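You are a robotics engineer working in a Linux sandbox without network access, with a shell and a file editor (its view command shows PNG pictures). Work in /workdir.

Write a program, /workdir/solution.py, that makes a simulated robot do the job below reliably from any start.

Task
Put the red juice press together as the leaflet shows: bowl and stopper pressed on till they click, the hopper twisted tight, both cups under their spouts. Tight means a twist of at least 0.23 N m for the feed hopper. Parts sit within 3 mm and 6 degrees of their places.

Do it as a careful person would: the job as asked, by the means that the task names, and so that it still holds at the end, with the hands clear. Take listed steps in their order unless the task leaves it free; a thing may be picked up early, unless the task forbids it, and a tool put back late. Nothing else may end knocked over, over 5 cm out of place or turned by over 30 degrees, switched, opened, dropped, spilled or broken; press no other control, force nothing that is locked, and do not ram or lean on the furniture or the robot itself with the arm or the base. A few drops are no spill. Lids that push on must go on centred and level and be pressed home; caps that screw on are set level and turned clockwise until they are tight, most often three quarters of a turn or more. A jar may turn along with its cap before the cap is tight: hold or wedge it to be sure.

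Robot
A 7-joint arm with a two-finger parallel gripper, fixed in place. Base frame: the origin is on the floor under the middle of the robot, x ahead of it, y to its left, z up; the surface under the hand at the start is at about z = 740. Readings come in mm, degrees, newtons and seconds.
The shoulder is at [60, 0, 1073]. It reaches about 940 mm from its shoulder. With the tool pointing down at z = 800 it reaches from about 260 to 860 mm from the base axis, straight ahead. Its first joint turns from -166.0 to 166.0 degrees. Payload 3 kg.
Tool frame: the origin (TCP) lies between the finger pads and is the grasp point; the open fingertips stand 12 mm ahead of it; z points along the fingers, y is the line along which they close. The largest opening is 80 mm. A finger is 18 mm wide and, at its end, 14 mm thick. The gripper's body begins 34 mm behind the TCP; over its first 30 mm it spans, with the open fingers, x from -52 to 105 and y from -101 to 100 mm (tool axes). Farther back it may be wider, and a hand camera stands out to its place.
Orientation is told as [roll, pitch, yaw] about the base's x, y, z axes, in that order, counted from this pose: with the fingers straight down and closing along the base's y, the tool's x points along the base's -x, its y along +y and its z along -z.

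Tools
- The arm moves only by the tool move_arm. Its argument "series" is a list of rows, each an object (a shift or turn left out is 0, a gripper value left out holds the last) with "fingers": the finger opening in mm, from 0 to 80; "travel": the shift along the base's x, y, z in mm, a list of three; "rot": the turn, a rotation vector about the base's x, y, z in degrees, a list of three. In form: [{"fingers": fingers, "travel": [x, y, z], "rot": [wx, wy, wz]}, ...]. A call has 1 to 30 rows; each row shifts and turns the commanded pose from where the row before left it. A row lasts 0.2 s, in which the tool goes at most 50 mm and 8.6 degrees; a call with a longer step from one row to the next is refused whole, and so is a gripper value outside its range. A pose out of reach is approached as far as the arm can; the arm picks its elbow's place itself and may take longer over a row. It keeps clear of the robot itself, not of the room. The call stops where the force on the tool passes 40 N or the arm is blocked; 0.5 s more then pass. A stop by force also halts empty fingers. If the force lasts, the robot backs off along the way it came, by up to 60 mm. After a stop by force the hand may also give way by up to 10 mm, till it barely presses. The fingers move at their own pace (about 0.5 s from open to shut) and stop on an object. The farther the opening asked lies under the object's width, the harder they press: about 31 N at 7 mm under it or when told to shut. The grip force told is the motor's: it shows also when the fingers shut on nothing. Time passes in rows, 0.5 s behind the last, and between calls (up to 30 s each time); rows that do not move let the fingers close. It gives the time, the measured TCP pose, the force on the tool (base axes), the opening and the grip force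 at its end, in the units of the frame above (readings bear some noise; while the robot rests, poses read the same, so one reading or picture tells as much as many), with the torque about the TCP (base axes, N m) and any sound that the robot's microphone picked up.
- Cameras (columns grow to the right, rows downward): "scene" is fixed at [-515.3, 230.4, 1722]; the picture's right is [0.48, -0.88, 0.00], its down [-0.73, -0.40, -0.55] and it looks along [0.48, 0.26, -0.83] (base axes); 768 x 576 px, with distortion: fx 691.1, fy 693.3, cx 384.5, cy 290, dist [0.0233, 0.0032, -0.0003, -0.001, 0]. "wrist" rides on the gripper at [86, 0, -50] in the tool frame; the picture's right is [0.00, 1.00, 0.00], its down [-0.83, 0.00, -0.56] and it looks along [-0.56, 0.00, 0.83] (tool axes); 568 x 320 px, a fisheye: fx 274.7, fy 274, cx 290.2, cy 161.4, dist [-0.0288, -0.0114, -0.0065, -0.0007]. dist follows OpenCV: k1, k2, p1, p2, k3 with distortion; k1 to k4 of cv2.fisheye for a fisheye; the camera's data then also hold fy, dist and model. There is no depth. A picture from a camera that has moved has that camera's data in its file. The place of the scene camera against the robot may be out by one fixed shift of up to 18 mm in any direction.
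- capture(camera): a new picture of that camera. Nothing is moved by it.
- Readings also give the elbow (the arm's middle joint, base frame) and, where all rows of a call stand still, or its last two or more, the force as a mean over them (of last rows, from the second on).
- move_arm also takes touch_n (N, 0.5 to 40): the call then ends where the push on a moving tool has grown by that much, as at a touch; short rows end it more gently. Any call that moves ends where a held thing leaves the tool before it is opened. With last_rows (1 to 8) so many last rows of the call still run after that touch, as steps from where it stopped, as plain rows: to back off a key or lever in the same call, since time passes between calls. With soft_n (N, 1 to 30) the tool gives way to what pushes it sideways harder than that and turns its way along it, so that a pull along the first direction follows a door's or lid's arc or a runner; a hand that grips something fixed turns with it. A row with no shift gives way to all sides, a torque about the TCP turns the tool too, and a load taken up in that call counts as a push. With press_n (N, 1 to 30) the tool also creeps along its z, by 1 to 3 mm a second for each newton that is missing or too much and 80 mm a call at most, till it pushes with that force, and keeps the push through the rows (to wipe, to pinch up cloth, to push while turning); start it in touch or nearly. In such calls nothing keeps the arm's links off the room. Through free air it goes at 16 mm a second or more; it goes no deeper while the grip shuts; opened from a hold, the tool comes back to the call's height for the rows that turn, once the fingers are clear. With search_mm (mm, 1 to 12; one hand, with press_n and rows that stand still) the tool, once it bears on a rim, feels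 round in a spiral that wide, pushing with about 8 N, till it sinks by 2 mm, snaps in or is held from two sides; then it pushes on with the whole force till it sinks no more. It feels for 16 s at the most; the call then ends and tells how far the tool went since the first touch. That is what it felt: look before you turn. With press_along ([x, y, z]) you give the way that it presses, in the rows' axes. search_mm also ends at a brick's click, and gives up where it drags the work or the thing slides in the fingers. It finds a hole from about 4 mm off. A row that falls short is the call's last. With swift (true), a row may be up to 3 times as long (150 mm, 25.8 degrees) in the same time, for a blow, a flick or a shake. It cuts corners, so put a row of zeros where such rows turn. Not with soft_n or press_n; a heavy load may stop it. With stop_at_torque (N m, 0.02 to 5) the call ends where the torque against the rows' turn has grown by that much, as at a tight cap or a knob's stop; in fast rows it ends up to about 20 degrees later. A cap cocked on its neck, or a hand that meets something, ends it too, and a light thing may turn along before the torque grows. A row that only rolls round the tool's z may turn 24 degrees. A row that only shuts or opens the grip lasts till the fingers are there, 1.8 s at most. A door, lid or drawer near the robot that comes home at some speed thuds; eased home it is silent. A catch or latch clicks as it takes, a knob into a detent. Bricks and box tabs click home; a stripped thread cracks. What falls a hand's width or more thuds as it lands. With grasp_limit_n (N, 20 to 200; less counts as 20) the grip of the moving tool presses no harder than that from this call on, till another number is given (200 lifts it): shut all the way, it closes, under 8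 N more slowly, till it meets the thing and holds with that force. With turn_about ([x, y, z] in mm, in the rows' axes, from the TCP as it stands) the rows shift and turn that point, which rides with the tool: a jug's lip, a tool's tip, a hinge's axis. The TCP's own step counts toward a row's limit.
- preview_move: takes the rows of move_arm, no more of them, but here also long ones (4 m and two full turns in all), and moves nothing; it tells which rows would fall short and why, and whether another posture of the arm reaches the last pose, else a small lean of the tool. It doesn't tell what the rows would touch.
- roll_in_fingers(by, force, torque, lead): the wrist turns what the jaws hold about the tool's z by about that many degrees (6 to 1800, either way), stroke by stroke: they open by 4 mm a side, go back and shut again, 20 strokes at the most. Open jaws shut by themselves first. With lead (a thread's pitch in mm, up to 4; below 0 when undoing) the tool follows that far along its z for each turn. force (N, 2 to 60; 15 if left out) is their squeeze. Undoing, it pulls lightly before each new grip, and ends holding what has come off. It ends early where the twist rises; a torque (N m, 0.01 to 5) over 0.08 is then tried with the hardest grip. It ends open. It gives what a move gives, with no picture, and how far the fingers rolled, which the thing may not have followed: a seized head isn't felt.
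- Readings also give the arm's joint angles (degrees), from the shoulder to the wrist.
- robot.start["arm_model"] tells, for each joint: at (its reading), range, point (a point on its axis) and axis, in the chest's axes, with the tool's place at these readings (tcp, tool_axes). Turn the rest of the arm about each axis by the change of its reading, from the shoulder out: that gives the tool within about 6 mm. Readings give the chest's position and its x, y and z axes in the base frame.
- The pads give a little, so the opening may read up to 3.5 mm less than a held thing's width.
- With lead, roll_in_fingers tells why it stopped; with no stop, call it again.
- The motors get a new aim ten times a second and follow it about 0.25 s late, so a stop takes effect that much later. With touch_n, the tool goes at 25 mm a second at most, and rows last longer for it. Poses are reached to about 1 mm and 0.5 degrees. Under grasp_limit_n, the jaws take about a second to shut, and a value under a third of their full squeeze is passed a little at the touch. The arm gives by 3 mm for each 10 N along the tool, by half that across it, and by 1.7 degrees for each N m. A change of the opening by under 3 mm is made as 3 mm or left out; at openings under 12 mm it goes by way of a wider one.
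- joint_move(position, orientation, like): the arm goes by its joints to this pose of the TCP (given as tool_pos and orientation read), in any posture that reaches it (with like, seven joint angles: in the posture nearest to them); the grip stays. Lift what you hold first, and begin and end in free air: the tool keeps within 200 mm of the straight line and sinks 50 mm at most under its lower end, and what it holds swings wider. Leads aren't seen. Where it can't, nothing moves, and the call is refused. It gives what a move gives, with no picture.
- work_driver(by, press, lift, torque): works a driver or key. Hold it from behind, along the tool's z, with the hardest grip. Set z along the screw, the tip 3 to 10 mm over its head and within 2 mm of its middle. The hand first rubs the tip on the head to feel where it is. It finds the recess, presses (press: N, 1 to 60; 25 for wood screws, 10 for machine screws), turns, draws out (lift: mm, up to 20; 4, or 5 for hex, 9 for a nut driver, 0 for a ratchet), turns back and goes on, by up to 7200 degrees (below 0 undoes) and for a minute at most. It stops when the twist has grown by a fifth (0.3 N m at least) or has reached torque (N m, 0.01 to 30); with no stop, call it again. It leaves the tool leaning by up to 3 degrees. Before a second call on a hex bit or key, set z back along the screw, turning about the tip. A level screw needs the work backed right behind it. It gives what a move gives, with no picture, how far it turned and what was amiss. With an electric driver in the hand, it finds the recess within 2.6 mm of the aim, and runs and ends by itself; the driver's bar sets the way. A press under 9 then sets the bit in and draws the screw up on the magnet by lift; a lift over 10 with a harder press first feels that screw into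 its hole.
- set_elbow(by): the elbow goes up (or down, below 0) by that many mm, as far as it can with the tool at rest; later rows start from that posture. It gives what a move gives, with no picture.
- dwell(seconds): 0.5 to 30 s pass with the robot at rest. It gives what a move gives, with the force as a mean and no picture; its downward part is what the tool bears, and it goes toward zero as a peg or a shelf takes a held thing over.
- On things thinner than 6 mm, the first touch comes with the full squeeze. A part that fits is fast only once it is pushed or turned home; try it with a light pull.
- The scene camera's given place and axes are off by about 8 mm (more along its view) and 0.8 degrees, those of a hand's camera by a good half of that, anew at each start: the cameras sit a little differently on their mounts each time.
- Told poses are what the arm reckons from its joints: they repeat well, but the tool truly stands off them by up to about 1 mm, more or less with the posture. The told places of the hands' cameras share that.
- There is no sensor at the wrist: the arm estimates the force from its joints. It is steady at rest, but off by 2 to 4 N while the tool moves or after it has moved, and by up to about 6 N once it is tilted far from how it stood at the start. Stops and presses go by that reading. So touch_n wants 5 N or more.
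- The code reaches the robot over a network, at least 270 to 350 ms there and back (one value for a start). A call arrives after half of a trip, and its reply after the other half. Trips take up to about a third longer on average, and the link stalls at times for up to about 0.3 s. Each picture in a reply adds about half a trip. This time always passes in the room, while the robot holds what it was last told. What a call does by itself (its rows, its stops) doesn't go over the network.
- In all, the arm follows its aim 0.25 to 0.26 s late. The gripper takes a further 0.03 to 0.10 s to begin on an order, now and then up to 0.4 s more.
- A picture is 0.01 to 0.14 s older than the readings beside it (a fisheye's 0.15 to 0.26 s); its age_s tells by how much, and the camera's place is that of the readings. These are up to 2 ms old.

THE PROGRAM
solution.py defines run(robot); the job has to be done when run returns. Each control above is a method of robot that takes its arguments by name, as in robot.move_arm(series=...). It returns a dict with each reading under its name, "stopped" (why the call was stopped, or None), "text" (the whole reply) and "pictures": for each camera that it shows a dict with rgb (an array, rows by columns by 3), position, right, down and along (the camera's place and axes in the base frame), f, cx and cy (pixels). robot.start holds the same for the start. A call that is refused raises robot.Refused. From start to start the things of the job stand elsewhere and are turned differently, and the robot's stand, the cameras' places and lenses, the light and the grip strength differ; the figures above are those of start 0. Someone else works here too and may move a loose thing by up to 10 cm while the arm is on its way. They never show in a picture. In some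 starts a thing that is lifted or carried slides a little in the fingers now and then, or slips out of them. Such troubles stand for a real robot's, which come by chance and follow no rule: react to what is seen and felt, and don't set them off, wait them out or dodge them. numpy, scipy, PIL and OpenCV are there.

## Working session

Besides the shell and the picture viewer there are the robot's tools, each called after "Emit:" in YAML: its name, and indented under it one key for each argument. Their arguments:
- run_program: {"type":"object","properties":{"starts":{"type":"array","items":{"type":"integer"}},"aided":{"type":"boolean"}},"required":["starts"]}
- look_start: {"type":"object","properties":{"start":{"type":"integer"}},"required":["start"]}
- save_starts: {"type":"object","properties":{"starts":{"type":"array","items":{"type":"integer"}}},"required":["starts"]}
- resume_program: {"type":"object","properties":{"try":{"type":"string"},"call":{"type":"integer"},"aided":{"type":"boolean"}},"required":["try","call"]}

Start 0 reads:
time: 0.0
tool_pos: [334.0, 398.6, 1061.8]
orientation: [0.0, 0.0, 0.0]
ft_force: [0.0, 0.0, 0.0]
torque: [0.0, 0.0, 0.0]
opening: 79.9
grasp_force: 0.0
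joint angles: [55.3, -10.3, 0.2, 131.7, 0.0, 58.6, 55.5]
elbow: [73.9, 20.8, 1399.0]
chest position: [0.0, 0.0, 1073.0]
chest axes: [[1.0, -0.0002, 0.0], [0.0002, 1.0, 0.0], [0.0, 0.0, 1.0]]
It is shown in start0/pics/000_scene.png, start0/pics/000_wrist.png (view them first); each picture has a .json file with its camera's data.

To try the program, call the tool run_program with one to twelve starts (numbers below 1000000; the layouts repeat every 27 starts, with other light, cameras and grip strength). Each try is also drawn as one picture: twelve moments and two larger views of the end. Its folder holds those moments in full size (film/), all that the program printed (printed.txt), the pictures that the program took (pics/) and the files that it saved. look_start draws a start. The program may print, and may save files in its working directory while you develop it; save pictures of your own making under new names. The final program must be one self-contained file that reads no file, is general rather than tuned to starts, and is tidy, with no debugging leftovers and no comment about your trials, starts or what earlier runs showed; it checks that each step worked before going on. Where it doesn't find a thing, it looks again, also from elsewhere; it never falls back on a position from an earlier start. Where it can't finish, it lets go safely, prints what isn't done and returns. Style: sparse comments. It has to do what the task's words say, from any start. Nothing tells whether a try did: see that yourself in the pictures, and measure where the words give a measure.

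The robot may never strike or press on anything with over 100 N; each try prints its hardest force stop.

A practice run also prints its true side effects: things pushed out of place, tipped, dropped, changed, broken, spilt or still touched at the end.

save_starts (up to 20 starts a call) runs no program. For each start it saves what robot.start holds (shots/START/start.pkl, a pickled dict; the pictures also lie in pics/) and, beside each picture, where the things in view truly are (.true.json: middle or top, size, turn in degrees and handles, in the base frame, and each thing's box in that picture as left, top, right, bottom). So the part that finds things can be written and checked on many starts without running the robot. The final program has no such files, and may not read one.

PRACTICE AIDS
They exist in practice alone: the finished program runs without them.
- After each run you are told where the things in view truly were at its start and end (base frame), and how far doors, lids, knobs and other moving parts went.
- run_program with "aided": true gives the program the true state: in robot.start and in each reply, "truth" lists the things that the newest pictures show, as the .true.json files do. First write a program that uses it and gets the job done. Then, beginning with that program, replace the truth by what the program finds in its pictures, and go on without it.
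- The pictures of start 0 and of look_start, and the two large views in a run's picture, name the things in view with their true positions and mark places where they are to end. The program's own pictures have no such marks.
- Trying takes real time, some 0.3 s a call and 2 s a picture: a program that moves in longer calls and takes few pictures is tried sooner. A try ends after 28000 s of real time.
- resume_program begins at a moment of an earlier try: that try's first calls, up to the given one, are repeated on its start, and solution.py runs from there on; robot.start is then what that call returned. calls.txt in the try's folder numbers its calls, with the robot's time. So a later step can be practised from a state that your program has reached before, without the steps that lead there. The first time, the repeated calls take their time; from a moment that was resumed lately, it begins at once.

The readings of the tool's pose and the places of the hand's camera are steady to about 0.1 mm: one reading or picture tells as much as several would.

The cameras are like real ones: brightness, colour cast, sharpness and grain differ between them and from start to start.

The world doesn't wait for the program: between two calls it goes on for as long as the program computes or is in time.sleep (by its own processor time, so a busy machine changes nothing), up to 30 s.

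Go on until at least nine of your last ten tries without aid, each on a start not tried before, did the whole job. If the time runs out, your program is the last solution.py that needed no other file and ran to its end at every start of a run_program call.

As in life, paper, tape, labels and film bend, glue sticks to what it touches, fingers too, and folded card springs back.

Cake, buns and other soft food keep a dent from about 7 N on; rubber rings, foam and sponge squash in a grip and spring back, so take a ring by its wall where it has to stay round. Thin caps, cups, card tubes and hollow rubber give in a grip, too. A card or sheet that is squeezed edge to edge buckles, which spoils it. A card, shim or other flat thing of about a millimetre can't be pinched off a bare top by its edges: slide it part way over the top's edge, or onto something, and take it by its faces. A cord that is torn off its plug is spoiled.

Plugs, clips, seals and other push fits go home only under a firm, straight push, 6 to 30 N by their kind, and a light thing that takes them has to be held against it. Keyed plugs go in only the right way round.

```bash
cd /workdir && ls -laR . | head -50 && cat start0/pics/*.json && nproc && free -g && python3 -c "import cv2, numpy, scipy; print(cv2.__version__, numpy.__version__, scipy.__version__)"; python3 --version
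```

```text
.:
total 16
drwxr-xr-x  4 agent agent 4096 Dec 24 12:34 .
drwxr-xr-x 22 root  root  4096 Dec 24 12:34 ..
drwxr-xr-x  2 agent agent 4096 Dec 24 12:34 pics
drwxr-xr-x  3 agent agent 4096 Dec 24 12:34 start0

./pics:
total 8
drwxr-xr-x 2 agent agent 4096 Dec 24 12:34 .
drwxr-xr-x 4 agent agent 4096 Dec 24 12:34 ..

./start0:
total 12
drwxr-xr-x 3 agent agent 4096 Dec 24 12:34 .
drwxr-xr-x 4 agent agent 4096 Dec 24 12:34 ..
drwxr-xr-x 2 agent agent 4096 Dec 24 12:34 pics

./start0/pics:
total 888
drwxr-xr-x 2 agent agent   4096 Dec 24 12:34 .
drwxr-xr-x 3 agent agent   4096 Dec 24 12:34 ..
-rw-r--r-- 1 agent agent    271 Jan  1  1970 000_scene.json
-rw-r--r-- 1 agent agent 646403 Jan  1  1970 000_scene.png
-rw-r--r-- 1 agent agent    270 Jan  1  1970 000_wrist.json
-rw-r--r-- 1 agent agent 241957 Jan  1  1970 000_wrist.png
{"position": [-515.3, 230.4, 1722.0], "right": [0.48, -0.8772, 0.0], "down": [-0.7316, -0.4004, -0.5518], "along": [0.484, 0.2649, -0.834], "f": 691.1, "cx": 384.5, "cy": 290.0, "fy": 693.3, "dist": [0.0233, 0.0032, -0.0003, -0.001, 0], "model": "radial", "age_s": 0.056}{"position": [248.2, 399.2, 1110.8], "right": [0.0011, 1.0, -0.0018], "down": [0.8268, 0.0, 0.5625], "along": [0.5625, -0.0021, -0.8268], "f": 274.7, "cx": 290.2, "cy": 161.4, "fy": 274.0, "dist": [-0.0288, -0.0114, -0.0065, -0.0007], "model": "fisheye", "age_s": 0.251}2
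               total        used        free      shared  buff/cache   available
Mem:               3           0           3           0           0           3
Swap:              0           0           0
4.12.0 2.3.5 1.16.1
Python 3.13.15
```

View /workdir/start0/pics/000_scene.png

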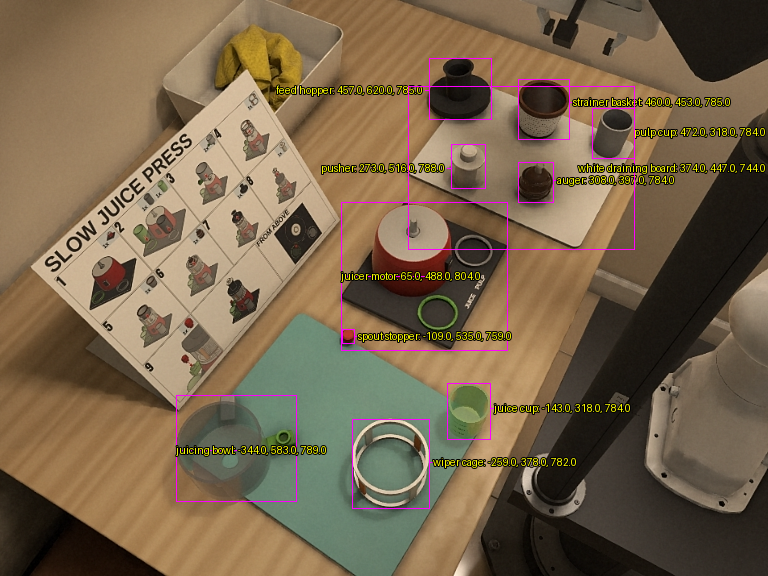

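View /workdir/start0/pics/000_wrist.png

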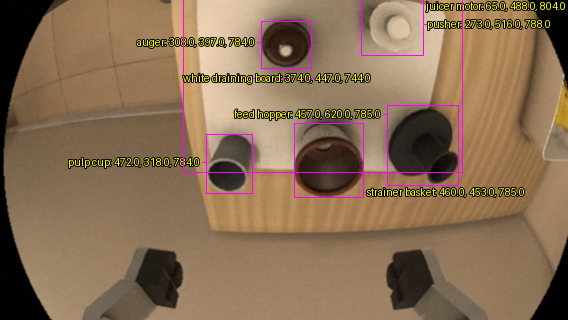

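Emit:
save_starts:
  starts: [0,1,2,3,4,5,6,7,8,9,10,11,12,13,14,15,16,17,18,19]

```text
shots/0: start.pkl, pics/000_scene.true.json, pics/000_wrist.true.json
shots/1: start.pkl, pics/000_scene.true.json, pics/000_wrist.true.json
shots/2: start.pkl, pics/000_scene.true.json, pics/000_wrist.true.json
shots/3: start.pkl, pics/000_scene.true.json, pics/000_wrist.true.json
shots/4: start.pkl, pics/000_scene.true.json, pics/000_wrist.true.json
shots/5: start.pkl, pics/000_scene.true.json, pics/000_wrist.true.json
shots/6: start.pkl, pics/000_scene.true.json, pics/000_wrist.true.json
shots/7: start.pkl, pics/000_scene.true.json, pics/000_wrist.true.json
shots/8: start.pkl, pics/000_scene.true.json, pics/000_wrist.true.json
shots/9: start.pkl, pics/000_scene.true.json, pics/000_wrist.true.json
shots/10: start.pkl, pics/000_scene.true.json, pics/000_wrist.true.json
shots/11: start.pkl, pics/000_scene.true.json, pics/000_wrist.true.json
shots/12: start.pkl, pics/000_scene.true.json, pics/000_wrist.true.json
shots/13: start.pkl, pics/000_scene.true.json, pics/000_wrist.true.json
shots/14: start.pkl, pics/000_scene.true.json, pics/000_wrist.true.json
shots/15: start.pkl, pics/000_scene.true.json, pics/000_wrist.true.json
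shots/16: start.pkl, pics/000_scene.true.json, pics/000_wrist.true.json
shots/17: start.pkl, pics/000_scene.true.json, pics/000_wrist.true.json
shots/18: start.pkl, pics/000_scene.true.json, pics/000_wrist.true.json
shots/19: start.pkl, pics/000_scene.true.json, pics/000_wrist.true.json
```

Emit:
look_start:
  start: 1

```text
time: 0.0
tool_pos: [480.7, -120.9, 1073.5]
orientation: [0.1, 0.0, 0.0]
ft_force: [0.0, 0.0, 0.0]
torque: [0.0, 0.0, 0.0]
opening: 79.9
grasp_force: 0.0
joint angles: [-8.2, -19.1, -7.4, 138.6, -2.7, 60.4, -13.9]
elbow: [32.0, -7.1, 1398.0]
chest position: [0.0, -0.1, 1073.1]
chest axes: [[1.0, 0.0002, 0.0], [-0.0002, 1.0, 0.0], [0.0, 0.0, 1.0]]
pictures: runs/002_start1/pics/000_scene.png, runs/002_start1/pics/000_wrist.png
```

Emit:
save_starts:
  starts: [20,21,22,23,24,25,26,27,28,29,30,31,32,33,34,35,36,37,38,39]

```text
shots/20: start.pkl, pics/000_scene.true.json, pics/000_wrist.true.json
shots/21: start.pkl, pics/000_scene.true.json, pics/000_wrist.true.json
shots/22: start.pkl, pics/000_scene.true.json, pics/000_wrist.true.json
shots/23: start.pkl, pics/000_scene.true.json, pics/000_wrist.true.json
shots/24: start.pkl, pics/000_scene.true.json, pics/000_wrist.true.json
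shots/25: start.pkl, pics/000_scene.true.json, pics/000_wrist.true.json
shots/26: start.pkl, pics/000_scene.true.json, pics/000_wrist.true.json
shots/27: start.pkl, pics/000_scene.true.json, pics/000_wrist.true.json
shots/28: start.pkl, pics/000_scene.true.json, pics/000_wrist.true.json
shots/29: start.pkl, pics/000_scene.true.json, pics/000_wrist.true.json
shots/30: start.pkl, pics/000_scene.true.json, pics/000_wrist.true.json
shots/31: start.pkl, pics/000_scene.true.json, pics/000_wrist.true.json
shots/32: start.pkl, pics/000_scene.true.json, pics/000_wrist.true.json
shots/33: start.pkl, pics/000_scene.true.json, pics/000_wrist.true.json
shots/34: start.pkl, pics/000_scene.true.json, pics/000_wrist.true.json
shots/35: start.pkl, pics/000_scene.true.json, pics/000_wrist.true.json
shots/36: start.pkl, pics/000_scene.true.json, pics/000_wrist.true.json
shots/37: start.pkl, pics/000_scene.true.json, pics/000_wrist.true.json
shots/38: start.pkl, pics/000_scene.true.json, pics/000_wrist.true.json
shots/39: start.pkl, pics/000_scene.true.json, pics/000_wrist.true.json
```

```bash
cd /workdir && ls -R shots/0 runs; cat shots/0/pics/000_scene.true.json; echo; cat shots/0/pics/000_wrist.true.json; python3 -c "
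import pickle
d=pickle.load(open('shots/0/start.pkl','rb'))
for k,v in d.items():
    if k=='pictures':
        for c,p in v.items(): print(c,{a:(b if a!='rgb' else b.shape) for a,b in p.items()})
    else: print(k,v)
"
```

```text
runs:
002_start1

runs/002_start1:
pics

runs/002_start1/pics:
000_scene.json
000_scene.png
000_wrist.json
000_wrist.png

shots/0:
pics
start.pkl

shots/0/pics:
000_scene.json
000_scene.png
000_scene.true.json
000_wrist.json
000_wrist.png
000_wrist.true.json
{"time_s": 0.0, "things": [{"name": "juicer motor", "centre": [65.0, 488.0, 804.0], "size": [224.0, 200.0, 129.0], "yaw": 0.0, "tilt": 0, "foot_top_z": [740.0, 869.0], "box": [341, 202, 507, 350]}, {"name": "juice cup", "centre": [-143.0, 318.0, 784.0], "size": [58.0, 58.0, 72.0], "yaw": -90.0, "tilt": 0, "foot_top_z": [748.0, 820.0], "box": [447, 383, 490, 439]}, {"name": "pulp cup", "centre": [472.0, 318.0, 784.0], "size": [58.0, 58.0, 72.0], "yaw": 161.0, "tilt": 0, "foot_top_z": [748.0, 820.0], "box": [592, 108, 634, 158]}, {"name": "wiper cage", "centre": [-259.0, 378.0, 782.0], "size": [102.0, 102.0, 68.0], "yaw": 67.0, "tilt": 0, "foot_top_z": [748.0, 816.0], "box": [352, 419, 429, 508]}, {"name": "strainer basket", "centre": [460.0, 453.0, 785.0], "size": [91.0, 91.0, 74.0], "yaw": -175.0, "tilt": 0, "foot_top_z": [748.0, 822.0], "box": [518, 79, 569, 139]}, {"name": "auger", "centre": [308.0, 397.0, 784.0], "size": [60.0, 60.0, 72.0], "yaw": 94.0, "tilt": 0, "foot_top_z": [748.0, 820.0], "box": [518, 162, 553, 202]}, {"name": "pusher", "centre": [273.0, 516.0, 788.0], "size": [59.0, 59.0, 80.0], "yaw": -91.0, "tilt": 0, "foot_top_z": [748.0, 828.0], "box": [451, 144, 485, 188]}, {"name": "juicing bowl", "centre": [-344.0, 583.0, 789.0], "size": [137.0, 135.0, 82.0], "yaw": 87.0,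 "tilt": 0, "foot_top_z": [748.0, 830.0], "box": [176, 395, 296, 501]}, {"name": "feed hopper", "centre": [457.0, 620.0, 785.0], "size": [121.0, 121.0, 74.0], "yaw": -53.0, "tilt": 8, "foot_top_z": [737.0, 833.0], "box": [429, 58, 491, 119]}, {"name": "spout stopper", "centre": [-109.0, 535.0, 759.0], "size": [19.0, 19.0, 22.0], "yaw": 116.0, "tilt": 0, "foot_top_z": [748.0, 770.0], "box": [342, 329, 354, 343]}, {"name": "white draining board", "centre": [374.0, 447.0, 744.0], "size": [280.0, 340.0, 8.0], "yaw": -2.0, "tilt": 0, "foot_top_z": [740.0, 748.0], "box": [408, 86, 634, 249]}]}
{"time_s": 0.0, "things": [{"name": "juicer motor", "centre": [65.0, 488.0, 804.0], "size": [224.0, 200.0, 129.0], "yaw": 0.0, "tilt": 0, "foot_top_z": [740.0, 869.0], "box": [276, -127, 494, -8]}, {"name": "juice cup", "centre": [-143.0, 318.0, 784.0], "size": [58.0, 58.0, 72.0], "yaw": -90.0, "tilt": 0, "foot_top_z": [748.0, 820.0]}, {"name": "pulp cup", "centre": [472.0, 318.0, 784.0], "size": [58.0, 58.0, 72.0], "yaw": 161.0, "tilt": 0, "foot_top_z": [748.0, 820.0], "box": [206, 134, 252, 193]}, {"name": "wiper cage", "centre": [-259.0, 378.0, 782.0], "size": [102.0, 102.0, 68.0], "yaw": 67.0, "tilt": 0, "foot_top_z": [748.0, 816.0]}, {"name": "strainer basket", "centre": [460.0, 453.0, 785.0], "size": [91.0, 91.0, 74.0], "yaw": -175.0, "tilt": 0, "foot_top_z": [748.0, 822.0], "box": [294, 123, 363, 197]}, {"name": "auger", "centre": [308.0, 397.0, 784.0], "size": [60.0, 60.0, 72.0], "yaw": 94.0, "tilt": 0, "foot_top_z": [748.0, 820.0], "box": [261, 21, 311, 68]}, {"name": "pusher", "centre": [273.0, 516.0, 788.0], "size": [59.0, 59.0, 80.0], "yaw": -91.0, "tilt": 0, "foot_top_z": [748.0, 828.0], "box": [361, -3, 423, 55]}, {"name": "juicing bowl", "centre": [-344.0, 583.0, 789.0], "size":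 [137.0, 135.0, 82.0], "yaw": 87.0, "tilt": 0, "foot_top_z": [748.0, 830.0]}, {"name": "feed hopper", "centre": [457.0, 620.0, 785.0], "size": [121.0, 121.0, 74.0], "yaw": -53.0, "tilt": 8, "foot_top_z": [737.0, 833.0], "box": [387, 105, 458, 185]}, {"name": "spout stopper", "centre": [-109.0, 535.0, 759.0], "size": [19.0, 19.0, 22.0], "yaw": 116.0, "tilt": 0, "foot_top_z": [748.0, 770.0]}, {"name": "white draining board", "centre": [374.0, 447.0, 744.0], "size": [280.0, 340.0, 8.0], "yaw": -2.0, "tilt": 0, "foot_top_z": [740.0, 748.0], "box": [183, -10, 462, 172]}]}stopped None
text time: 0.0
tool_pos: [334.0, 398.6, 1061.8]
orientation: [0.0, 0.0, 0.0]
ft_force: [0.0, 0.0, 0.0]
torque: [0.0, 0.0, 0.0]
opening: 79.9
grasp_force: 0.0
joint angles: [55.3, -10.3, 0.2, 131.7, 0.0, 58.6, 55.5]
elbow: [73.9, 20.8, 1399.0]
chest position: [0.0, 0.0, 1073.0]
chest axes: [[1.0, -0.0002, 0.0], [0.0002, 1.0, 0.0], [0.0, 0.0, 1.0]]
time 0.0
tool_pos [334.0, 398.6, 1061.8]
orientation [0.0, 0.0, 0.0]
ft_force [0.0, 0.0, 0.0]
torque [0.0, 0.0, 0.0]
opening 79.9
grasp_force 0.0
joint angles [55.3, -10.3, 0.2, 131.7, 0.0, 58.6, 55.5]
elbow [73.9, 20.8, 1399.0]
chest position [0.0, 0.0, 1073.0]
chest axes [[1.0, -0.0002, 0.0], [0.0002, 1.0, 0.0], [0.0, 0.0, 1.0]]
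scene {'position': array([-515.3,  230.4, 1722. ]), 'right': array([ 0.48  , -0.8772,  0.    ]), 'down': array([-0.7316, -0.4004, -0.5518]), 'along': array([ 0.484 ,  0.2649, -0.834 ]), 'f': 691.1, 'cx': 384.5, 'cy': 290.0, 'fy': 693.3, 'dist': array([ 0.0233,  0.0032, -0.0003, -0.001 ,  0.    ]), 'model': 'radial', 'age_s': 0.056, 'rgb': (576, 768, 3)}
wrist {'position': array([ 248.2,  399.2, 1110.8]), 'right': array([ 0.0011,  1.    , -0.0018]), 'down': array([0.8268, 0.    , 0.5625]), 'along': array([ 0.5625, -0.0021, -0.8268]), 'f': 274.7, 'cx': 290.2, 'cy': 161.4, 'fy': 274.0, 'dist': array([-0.0288, -0.0114, -0.0065, -0.0007]), 'model': 'fisheye', 'age_s': 0.251, 'rgb': (320, 568, 3)}
arm_model {'at': [55.31, -10.25, 0.2, 131.68, 0.03, 58.57, 55.49], 'range': [[-164.0, 164.0], [-99.0, 99.0], [-164.0, 164.0], [6.0, 174.0], [-164.0, 164.0], [-33.0, 179.0], [-209.0, 119.0]], 'point': [[60.0, 0.0, 0.0], [60.0, 0.0, 0.0], [28.0, -46.2, 311.0], [74.0, 20.7, 325.6], [284.0, 326.1, 195.8], [284.0, 326.1, 195.8], [333.8, 398.6, 88.8]], 'axis': [[0.0, 0.0, 1.0], [-0.8223, 0.5691, 0.0], [-0.1013, -0.1463, 0.984], [-0.8242, 0.5663, -0.0006], [0.4835, 0.7031, -0.5215], [-0.824, 0.5666, -0.0001], [0.0001, -0.0001, -1.0]], 'slides': [False, False, False, False, False, False, False], 'tcp': [333.8, 398.6, -11.2], 'tool_axes': [[-1.0, 0.0001, -0.0001], [0.0001, 1.0, -0.0001], [0.0001, -0.0001, -1.0]]}
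```

View /workdir/runs/002_start1/pics/000_scene.png

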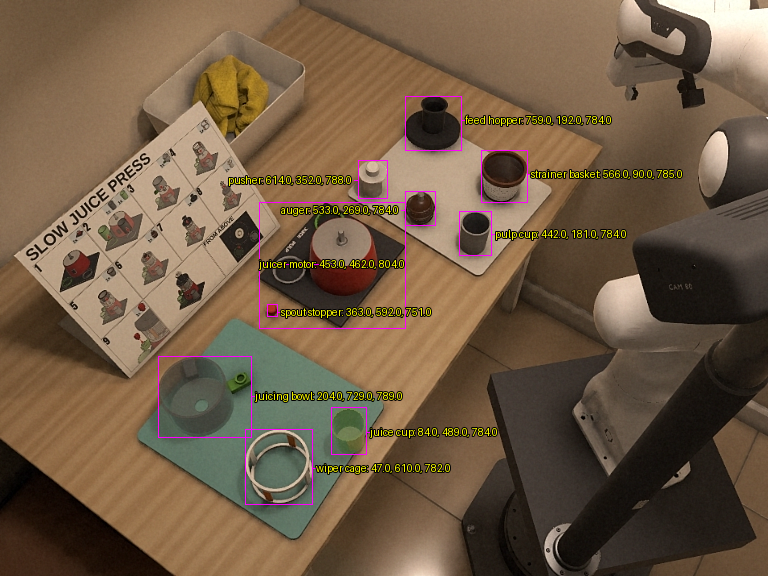

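```bash
cd /workdir && mkdir -p dev && cat > dev/survey.py <<'E'
import json,pickle,numpy as np,cv2
for s in range(40):
    d=pickle.load(open(f'shots/{s}/start.pkl','rb'))
    t=json.load(open(f'shots/{s}/pics/000_scene.true.json'))['things']
    print(s,'tcp',d['tool_pos'],'cam',d['pictures']['scene']['position'] if 'pictures' in d else d['scene']['position'])
    print('   ',' | '.join(f"{x['name'].split()[-1][:6] if 'cup' not in x['name'] else x['name'][:5]} {int(x['centre'][0])},{int(x['centre'][1])},{int(x['centre'][2])} y{int(x['yaw'])} t{x['tilt']}" for x in t))
for k in range(3):
    ims=[cv2.resize(cv2.imread(f'shots/{s}/pics/000_scene.png'),(640,480),interpolation=cv2.INTER_AREA) for s in range(9*k,9*k+9)]
    for i,im in enumerate(ims): cv2.putText(im,str(9*k+i),(5,25),0,0.9,(255,255,255),2)
    cv2.imwrite(f'dev/sheet{k}.png',np.vstack([np.hstack(ims[i*3:i*3+3]) for i in range(3)]))
E
python3 dev/survey.py
```

```text
0 tcp [334.0, 398.6, 1061.8] cam [-515.3  230.4 1722. ]
    motor 65,488,804 y0 t0 | juice -143,318,784 y-90 t0 | pulp  472,318,784 y161 t0 | cage -259,378,782 y67 t0 | basket 460,453,785 y-175 t0 | auger 308,397,784 y94 t0 | pusher 273,516,788 y-91 t0 | bowl -344,583,789 y87 t0 | hopper 457,620,785 y-53 t8 | stoppe -109,535,759 y116 t0 | board 374,447,744 y-2 t0
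1 tcp [480.7, -120.9, 1073.5] cam [-391.1  514.1 2010.4]
    motor 453,462,804 y135 t0 | juice 84,489,784 y140 t0 | pulp  442,181,784 y-48 t0 | cage 47,610,782 y60 t0 | basket 566,90,785 y-142 t0 | auger 533,269,784 y160 t0 | pusher 614,352,788 y162 t0 | bowl 204,729,789 y61 t0 | hopper 759,192,784 y99 t7 | stoppe 363,592,751 y-51 t0
2 tcp [413.7, 325.5, 1014.5] cam [-694.3  719.7 1627.2]
    motor 493,636,804 y-139 t0 | juice 164,614,784 y137 t0 | pulp  499,315,784 y-92 t0 | cage 89,819,781 y-61 t8 | basket 716,164,782 y-130 t9 | auger 602,514,776 y128 t0 | pusher 698,460,788 y-52 t0 | bowl 324,808,789 y-44 t0 | hopper 791,321,785 y-119 t0 | stoppe 240,735,759 y73 t0 | board 676,341,744 y-52 t0
3 tcp [164.0, 409.3, 1069.4] cam [ 266.7 -234.9 1589.6]
    motor 406,580,804 y-42 t0 | juice 67,579,784 y-118 t0 | pulp  429,174,782 y-137 t20 | cage -6,772,782 y-62 t0 | basket 631,172,785 y58 t0 | auger 524,334,784 y106 t0 | pusher 561,420,788 y-42 t0 | bowl 232,794,789 y63 t0 | hopper 673,372,785 y-43 t0 | stoppe 104,745,759 y168 t0
4 tcp [186.0, -385.3, 1064.7] cam [ 722.6  371.2 1565.3]
    motor 534,-401,804 y-135 t0 | juice 571,-117,784 y64 t0 | pulp  170,-447,784 y-1 t0 | cage 728,3,782 y-120 t0 | basket 203,-554,785 y-138 t0 | auger 315,-519,784 y-29 t0 | pusher 444,-566,788 y139 t0 | bowl 796,-211,789 y73 t0 | hopper 353,-743,784 y128 t7 | stoppe 687,-148,759 y128 t0 | board 292,-556,744 y-138 t0
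5 tcp [385.0, 114.4, 1046.2] cam [ 269.1 1054.8 1875.7]
    motor 599,181,804 y-87 t0 | juice 455,479,784 y156 t0 | pulp  377,-17,781 y-140 t16 | cage 513,588,782 y-90 t0 | basket 528,-198,785 y-82 t0 | auger 558,-51,784 y104 t0 | pusher 657,-35,788 y-82 t0 | bowl 654,420,789 y108 t0 | hopper 658,-214,785 y0 t0 | stoppe 523,466,759 y-170 t0 | board 578,-126,744 y-82 t0
6 tcp [219.6, 433.2, 1111.1] cam [ 388.  -197.5 1677.6]
    motor 393,493,804 y-45 t0 | juice 98,555,784 y27 t0 | pulp  460,216,784 y-38 t0 | cage 14,720,782 y-1 t0 | basket 648,224,785 y-157 t0 | auger 479,322,784 y116 t0 | pusher 582,369,788 y47 t0 | bowl 202,795,789 y103 t0 | hopper 811,299,783 y-87 t5 | stoppe 210,531,759 y88 t0 | board 165,672,744 y-48 t0
7 tcp [381.6, 243.8, 1051.6] cam [-765.7  173.9 1458.8]
    motor 35,555,804 y-7 t0 | juice -264,353,784 y-86 t0 | pulp  371,363,784 y-33 t0 | cage -380,421,782 y57 t0 | basket 506,457,782 y-2 t9 | auger 380,446,784 y-94 t0 | pusher 253,572,788 y-80 t0 | bowl -344,628,789 y19 t0 | hopper 473,630,785 y119 t0 | stoppe -178,457,759 y-66 t0 | board 345,527,744 y-1 t0
8 tcp [387.6, -51.6, 1047.7] cam [-426.2  619.9 1518.9]
    motor 465,550,804 y50 t0 | juice 81,583,781 y-29 t16 | pulp  384,284,780 y52 t11 | cage 48,764,782 y159 t0 | basket 672,217,785 y-135 t0 | auger 555,361,784 y172 t0 | pusher 638,414,788 y-46 t0 | bowl 303,779,789 y-156 t0 | hopper 763,356,785 y91 t0 | stoppe 214,609,759 y55 t0
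9 tcp [341.6, 443.4, 1056.0] cam [-408.2  720.1 1530.7]
    motor 359,587,804 y-40 t0 | juice 30,595,784 y111 t0 | pulp  347,361,784 y-25 t0 | cage 16,756,782 y83 t0 | basket 538,188,785 y6 t0 | auger 448,407,784 y-152 t0 | pusher 522,468,788 y-3 t0 | bowl 174,844,789 y-66 t0 | hopper 718,425,783 y49 t6 | stoppe 194,693,759 y-81 t0 | board 538,343,744 y-53 t0
10 tcp [407.7, 320.7, 1029.4] cam [-308.   929.1 1529.5]
    motor 386,537,804 y-42 t0 | juice 62,579,784 y179 t0 | pulp  344,265,781 y34 t16 | cage 69,839,782 y-13 t0 | basket 583,149,785 y13 t0 | auger 497,337,784 y-50 t0 | pusher 583,440,788 y-130 t0 | bowl 253,766,789 y72 t0 | hopper 763,303,782 y157 t5 | stoppe 215,572,751 y-156 t0 | board 560,292,744 y-50 t0
11 tcp [455.8, 127.6, 1036.7] cam [-524.3  632.2 1524.9]
    motor 248,583,804 y40 t0 | juice -74,665,784 y-1 t0 | pulp  286,262,782 y-101 t20 | cage -75,824,782 y-55 t0 | basket 523,216,785 y-49 t0 | auger 359,350,784 y98 t0 | pusher 451,500,788 y-101 t0 | bowl 69,850,789 y-55 t0 | hopper 595,353,785 y162 t0 | stoppe -16,731,759 y94 t0 | board 460,344,744 y-46 t0
12 tcp [496.4, 218.7, 1084.3] cam [ -25.   922.7 1629.7]
    motor 537,553,804 y-43 t0 | juice 222,543,784 y143 t0 | pulp  597,259,784 y-140 t0 | cage 189,718,782 y-45 t0 | basket 699,164,785 y-140 t0 | auger 589,376,784 y-133 t0 | pusher 674,450,788 y137 t0 | bowl 333,809,789 y-6 t0 | hopper 830,368,785 y163 t0 | stoppe 75,788,751 y-6 t0 | board 692,304,744 y-46 t0
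13 tcp [480.4, 241.2, 1121.2] cam [-331.8  553.3 1563.9]
    motor 453,539,804 y-48 t0 | juice 182,551,784 y142 t0 | pulp  434,262,784 y-171 t0 | cage 96,756,782 y-107 t0 | basket 585,219,785 y95 t0 | auger 555,343,784 y-45 t0 | pusher 638,403,788 y-109 t0 | bowl 313,799,789 y-126 t0 | hopper 802,314,783 y-103 t6 | stoppe 371,698,759 y-147 t0 | board 622,304,744 y-45 t0
14 tcp [541.4, 17.9, 1096.3] cam [-398.2  468.1 1414.9]
    motor 462,499,804 y-138 t0 | juice 237,506,784 y102 t0 | pulp  474,246,784 y-141 t0 | cage 142,653,782 y-180 t0 | basket 622,192,785 y164 t0 | auger 550,348,784 y46 t0 | pusher 654,395,788 y-42 t0 | bowl 246,808,789 y-56 t0 | hopper 804,273,785 y58 t0 | stoppe 319,677,759 y42 t0 | board 652,275,744 y-42 t0
15 tcp [346.4, 339.7, 1070.9] cam [-448.   862.9 1448.7]
    motor 320,550,804 y-46 t0 | juice -18,649,784 y39 t0 | pulp  535,461,784 y44 t0 | cage -65,778,782 y-125 t0 | basket 540,133,782 y-139 t9 | auger 477,228,784 y-13 t0 | pusher 491,398,788 y39 t0 | bowl 182,772,789 y17 t0 | hopper 615,259,785 y43 t0 | stoppe 40,612,759 y-28 t0 | board 481,304,744 y-45 t0
16 tcp [373.6, 376.7, 1036.4] cam [ 251.1  154.2 1905.2]
    motor 405,442,804 y-46 t0 | juice 124,428,781 y-79 t14 | pulp  405,134,781 y-15 t14 | cage 70,617,782 y-131 t0 | basket 620,98,785 y172 t0 | auger 493,264,784 y-113 t0 | pusher 620,313,788 y88 t0 | bowl 208,754,789 y-151 t0 | hopper 788,233,783 y149 t6 | stoppe 317,618,759 y-149 t0 | board 598,205,744 y-45 t0 | board 183,634,744 y-45 t0
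17 tcp [-89.0, -511.1, 1052.9] cam [ 695.8  351.2 1617.9]
    motor 476,-371,804 y136 t0 | juice 514,-168,784 y-49 t0 | pulp  222,-373,781 y-57 t14 | cage 727,-10,781 y174 t8 | basket 151,-651,785 y-157 t0 | auger 264,-476,784 y-3 t0 | pusher 400,-587,788 y-71 t0 | bowl 816,-209,789 y-122 t0 | hopper 330,-757,785 y27 t0 | stoppe 668,-377,751 y-163 t180
18 tcp [444.1, 43.9, 1034.4] cam [-577.4 1004.3 1690.1]
    motor 404,503,804 y24 t0 | juice 58,626,784 y69 t0 | pulp  538,160,782 y78 t18 | cage 64,784,782 y150 t0 | basket 684,277,785 y169 t0 | auger 610,361,784 y-131 t0 | pusher 669,434,788 y-101 t0 | bowl 286,769,789 y147 t0 | hopper 818,349,785 y-50 t0 | stoppe 157,737,759 y-97 t0 | board 671,286,744 y-44 t0
19 tcp [393.4, 283.2, 1031.4] cam [-328.7  675.5 1607.9]
    motor 426,535,804 y-37 t0 | juice 69,563,784 y127 t0 | pulp  377,235,782 y7 t19 | cage 4,736,781 y-67 t8 | basket 619,185,785 y121 t0 | auger 519,347,784 y88 t0 | pusher 622,423,788 y95 t0 | bowl 258,692,789 y137 t0 | hopper 724,278,785 y44 t0 | stoppe 170,643,759 y-13 t0 | board 587,279,744 y-46 t0
20 tcp [398.8, 137.5, 1111.9] cam [-622.8  707.8 1818.8]
    motor 404,505,804 y-40 t0 | juice 25,590,784 y-123 t0 | pulp  362,209,784 y-99 t0 | cage -39,697,780 y-26 t8 | basket 583,79,785 y19 t0 | auger 446,281,784 y100 t0 | pusher 551,417,788 y133 t0 | bowl 212,712,789 y61 t0 | hopper 712,205,785 y-121 t0 | stoppe 156,612,759 y47 t0 | board 552,233,744 y-43 t0
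21 tcp [388.9, 153.8, 1056.1] cam [-330.8  710.8 1486.6]
    motor 442,556,804 y136 t0 | juice 48,543,781 y-102 t14 | pulp  454,180,784 y130 t0 | cage 146,623,782 y-55 t0 | basket 606,163,785 y14 t0 | auger 447,302,784 y7 t0 | pusher 565,370,788 y-40 t0 | bowl 218,748,789 y-45 t0 | hopper 756,268,785 y166 t0 | stoppe 275,629,759 y105 t0 | board 581,280,744 y-42 t0
22 tcp [428.4, 209.4, 1120.2] cam [-233.1  678.2 1684.6]
    motor 349,521,804 y-130 t0 | juice 38,598,784 y-132 t0 | pulp  422,291,784 y178 t0 | cage 52,726,782 y-47 t0 | basket 587,162,785 y78 t0 | auger 482,352,784 y-49 t0 | pusher 545,406,788 y52 t0 | bowl 200,813,789 y-158 t0 | hopper 736,335,783 y93 t6 | stoppe -33,805,751 y-178 t0 | board 546,309,744 y-49 t0
23 tcp [475.4, 212.9, 1106.7] cam [-354.2  607.8 1533.9]
    motor 468,485,804 y54 t0 | juice 167,439,781 y-178 t17 | pulp  522,179,784 y-26 t0 | cage 138,749,782 y90 t0 | basket 657,129,785 y48 t0 | auger 491,275,784 y46 t0 | pusher 587,240,788 y25 t0 | bowl 327,677,789 y-142 t0 | hopper 807,232,783 y-65 t6 | stoppe 301,554,759 y-40 t0 | board 623,235,744 y-43 t0
24 tcp [428.5, -55.8, 1093.0] cam [-280.9  574.9 1711.8]
    motor 394,565,804 y-46 t0 | juice 143,571,784 y35 t0 | pulp  564,215,784 y-105 t0 | cage 67,745,782 y100 t0 | basket 636,294,785 y48 t0 | auger 539,363,784 y63 t0 | pusher 583,490,788 y-2 t0 | bowl 231,854,789 y-66 t0 | hopper 736,404,785 y-121 t0 | stoppe 297,704,751 y30 t0
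25 tcp [148.2, 356.4, 1074.6] cam [-710.6  793.5 1589.7]
    motor 472,501,804 y145 t0 | juice 36,599,784 y-85 t0 | pulp  426,232,782 y140 t17 | cage 197,814,782 y-30 t0 | basket 652,183,785 y61 t0 | auger 714,63,780 y-165 t10 | pusher 644,361,788 y-72 t0 | bowl 320,698,789 y151 t0 | hopper 814,268,784 y-160 t6 | stoppe 210,554,759 y48 t0
26 tcp [387.2, -39.3, 1095.5] cam [-444.5  750.8 1391.2]
    motor 382,461,804 y37 t0 | juice 105,568,784 y-151 t0 | pulp  434,219,784 y62 t0 | cage 14,709,782 y6 t0 | basket 635,202,785 y-138 t0 | auger 524,281,784 y37 t0 | pusher 610,386,788 y128 t0 | bowl 300,709,789 y34 t0 | hopper 742,320,785 y90 t0 | stoppe 93,795,759 y105 t0
27 tcp [487.1, 236.6, 1023.9] cam [-760.1  193.9 1441.5]
    motor 65,488,804 y0 t0 | juice -143,318,784 y-90 t0 | pulp  472,318,784 y161 t0 | cage -259,378,782 y67 t0 | basket 460,453,785 y-175 t0 | auger 308,397,784 y94 t0 | pusher 273,516,788 y-91 t0 | bowl -344,583,789 y87 t0 | hopper 457,620,785 y-53 t8 | stoppe -109,535,759 y116 t0 | board 374,447,744 y-2 t0
28 tcp [429.3, 95.9, 1119.6] cam [-236.9  510.2 1684.3]
    motor 453,462,804 y135 t0 | juice 84,489,784 y140 t0 | pulp  442,181,784 y-49 t0 | cage 47,610,782 y60 t0 | basket 566,90,785 y-142 t0 | auger 534,269,784 y160 t0 | pusher 614,352,788 y162 t0 | bowl 204,729,789 y61 t0 | hopper 759,192,784 y99 t7 | stoppe 363,592,751 y-51 t0 | board 585,193,744 y-49 t0
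29 tcp [406.7, -9.8, 1042.1] cam [-140.1  679.5 1721.9]
    motor 493,636,804 y-139 t0 | juice 164,614,784 y137 t0 | pulp  499,315,784 y-92 t0 | cage 89,819,781 y-61 t8 | basket 716,164,782 y-130 t9 | auger 602,514,776 y128 t0 | pusher 698,460,788 y-52 t0 | bowl 324,808,789 y-44 t0 | hopper 791,321,785 y-119 t0 | stoppe 240,735,759 y73 t0
30 tcp [383.5, 407.6, 1035.9] cam [-451.3  621.9 1506.8]
    motor 406,580,804 y-42 t0 | juice 67,579,784 y-118 t0 | pulp  429,174,782 y-137 t20 | cage -6,772,782 y-62 t0 | basket 631,172,785 y58 t0 | auger 524,334,784 y106 t0 | pusher 561,419,788 y-42 t0 | bowl 232,794,789 y63 t0 | hopper 673,372,785 y-43 t0 | stoppe 104,745,759 y168 t0 | board 561,299,744 y-42 t0
31 tcp [-77.9, -478.5, 1084.5] cam [ 956.8  604.9 1771.8]
    motor 534,-401,804 y-135 t0 | juice 571,-117,784 y64 t0 | pulp  170,-447,784 y-1 t0 | cage 728,3,782 y-120 t0 | basket 203,-554,785 y-138 t0 | auger 315,-519,784 y-29 t0 | pusher 444,-566,788 y139 t0 | bowl 796,-211,789 y73 t0 | hopper 353,-743,784 y128 t7 | stoppe 687,-148,759 y128 t0
32 tcp [492.5, -8.3, 1063.5] cam [ 240.7  691.  1703.1]
    motor 599,181,804 y-87 t0 | juice 455,479,784 y156 t0 | pulp  377,-17,781 y-140 t16 | cage 513,588,782 y-90 t0 | basket 528,-198,785 y-82 t0 | auger 558,-51,784 y104 t0 | pusher 657,-35,788 y-82 t0 | bowl 654,420,789 y108 t0 | hopper 658,-214,785 y0 t0 | stoppe 523,466,759 y-170 t0 | board 578,-126,744 y-82 t0
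33 tcp [251.4, 447.9, 1107.1] cam [-440.3  479.9 1505.3]
    motor 393,493,804 y-45 t0 | juice 98,555,784 y27 t0 | pulp  460,216,784 y-38 t0 | cage 14,720,782 y-1 t0 | basket 648,224,785 y-157 t0 | auger 479,322,784 y116 t0 | pusher 582,369,788 y47 t0 | bowl 202,795,789 y103 t0 | hopper 811,299,783 y-87 t5 | stoppe 210,531,759 y88 t0 | board 165,672,744 y-48 t0
34 tcp [74.9, 394.1, 1084.2] cam [-1008.5    -7.3  1655.4]
    motor 35,555,804 y-7 t0 | juice -264,353,784 y-86 t0 | pulp  371,363,784 y-33 t0 | cage -380,421,782 y57 t0 | basket 506,457,782 y-2 t9 | auger 380,446,784 y-94 t0 | pusher 253,572,788 y-80 t0 | bowl -344,628,789 y19 t0 | hopper 473,630,785 y119 t0 | stoppe -178,457,759 y-66 t0
35 tcp [462.4, -76.7, 1030.7] cam [-413.   930.1 1410.9]
    motor 465,550,804 y50 t0 | juice 81,583,781 y-29 t16 | pulp  384,284,780 y52 t11 | cage 48,764,782 y159 t0 | basket 672,217,785 y-135 t0 | auger 555,361,784 y172 t0 | pusher 638,414,788 y-46 t0 | bowl 303,779,789 y-156 t0 | hopper 763,356,785 y91 t0 | stoppe 214,609,759 y55 t0
36 tcp [343.7, 171.0, 1119.9] cam [-452.7  508.1 1515.4]
    motor 359,587,804 y-40 t0 | juice 30,595,784 y111 t0 | pulp  347,361,784 y-25 t0 | cage 16,756,782 y83 t0 | basket 538,188,785 y6 t0 | auger 448,407,784 y-152 t0 | pusher 522,468,788 y-3 t0 | bowl 174,844,789 y-66 t0 | hopper 718,425,783 y49 t6 | stoppe 194,693,759 y-81 t0
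37 tcp [82.6, 549.5, 1036.0] cam [ 168.3  211.2 1873.5]
    motor 386,537,804 y-42 t0 | juice 62,579,784 y179 t0 | pulp  344,265,781 y34 t16 | cage 69,839,782 y-13 t0 | basket 583,149,785 y13 t0 | auger 497,337,784 y-50 t0 | pusher 583,440,788 y-130 t0 | bowl 253,766,789 y72 t0 | hopper 763,303,782 y157 t5 | stoppe 215,572,751 y-156 t0 | board 139,721,744 y-46 t0
38 tcp [181.5, 438.5, 1077.3] cam [-928.5  441.2 1565.2]
    motor 248,583,804 y40 t0 | juice -74,665,784 y-1 t0 | pulp  286,262,782 y-101 t20 | cage -75,824,782 y-55 t0 | basket 523,216,785 y-49 t0 | auger 359,350,784 y98 t0 | pusher 451,500,788 y-101 t0 | bowl 69,850,789 y-55 t0 | hopper 595,353,785 y162 t0 | stoppe -16,731,759 y94 t0 | board 460,344,744 y-46 t0
39 tcp [296.2, 475.0, 1096.8] cam [ 380.6 -276.7 1439.5]
    motor 537,553,804 y-43 t0 | juice 222,543,784 y143 t0 | pulp  597,259,784 y-140 t0 | cage 189,718,782 y-45 t0 | basket 699,164,785 y-140 t0 | auger 589,376,784 y-133 t0 | pusher 674,450,788 y137 t0 | bowl 333,809,789 y-6 t0 | hopper 830,368,785 y163 t0 | stoppe 75,788,751 y-6 t0 | board 277,707,744 y-45 t0
```

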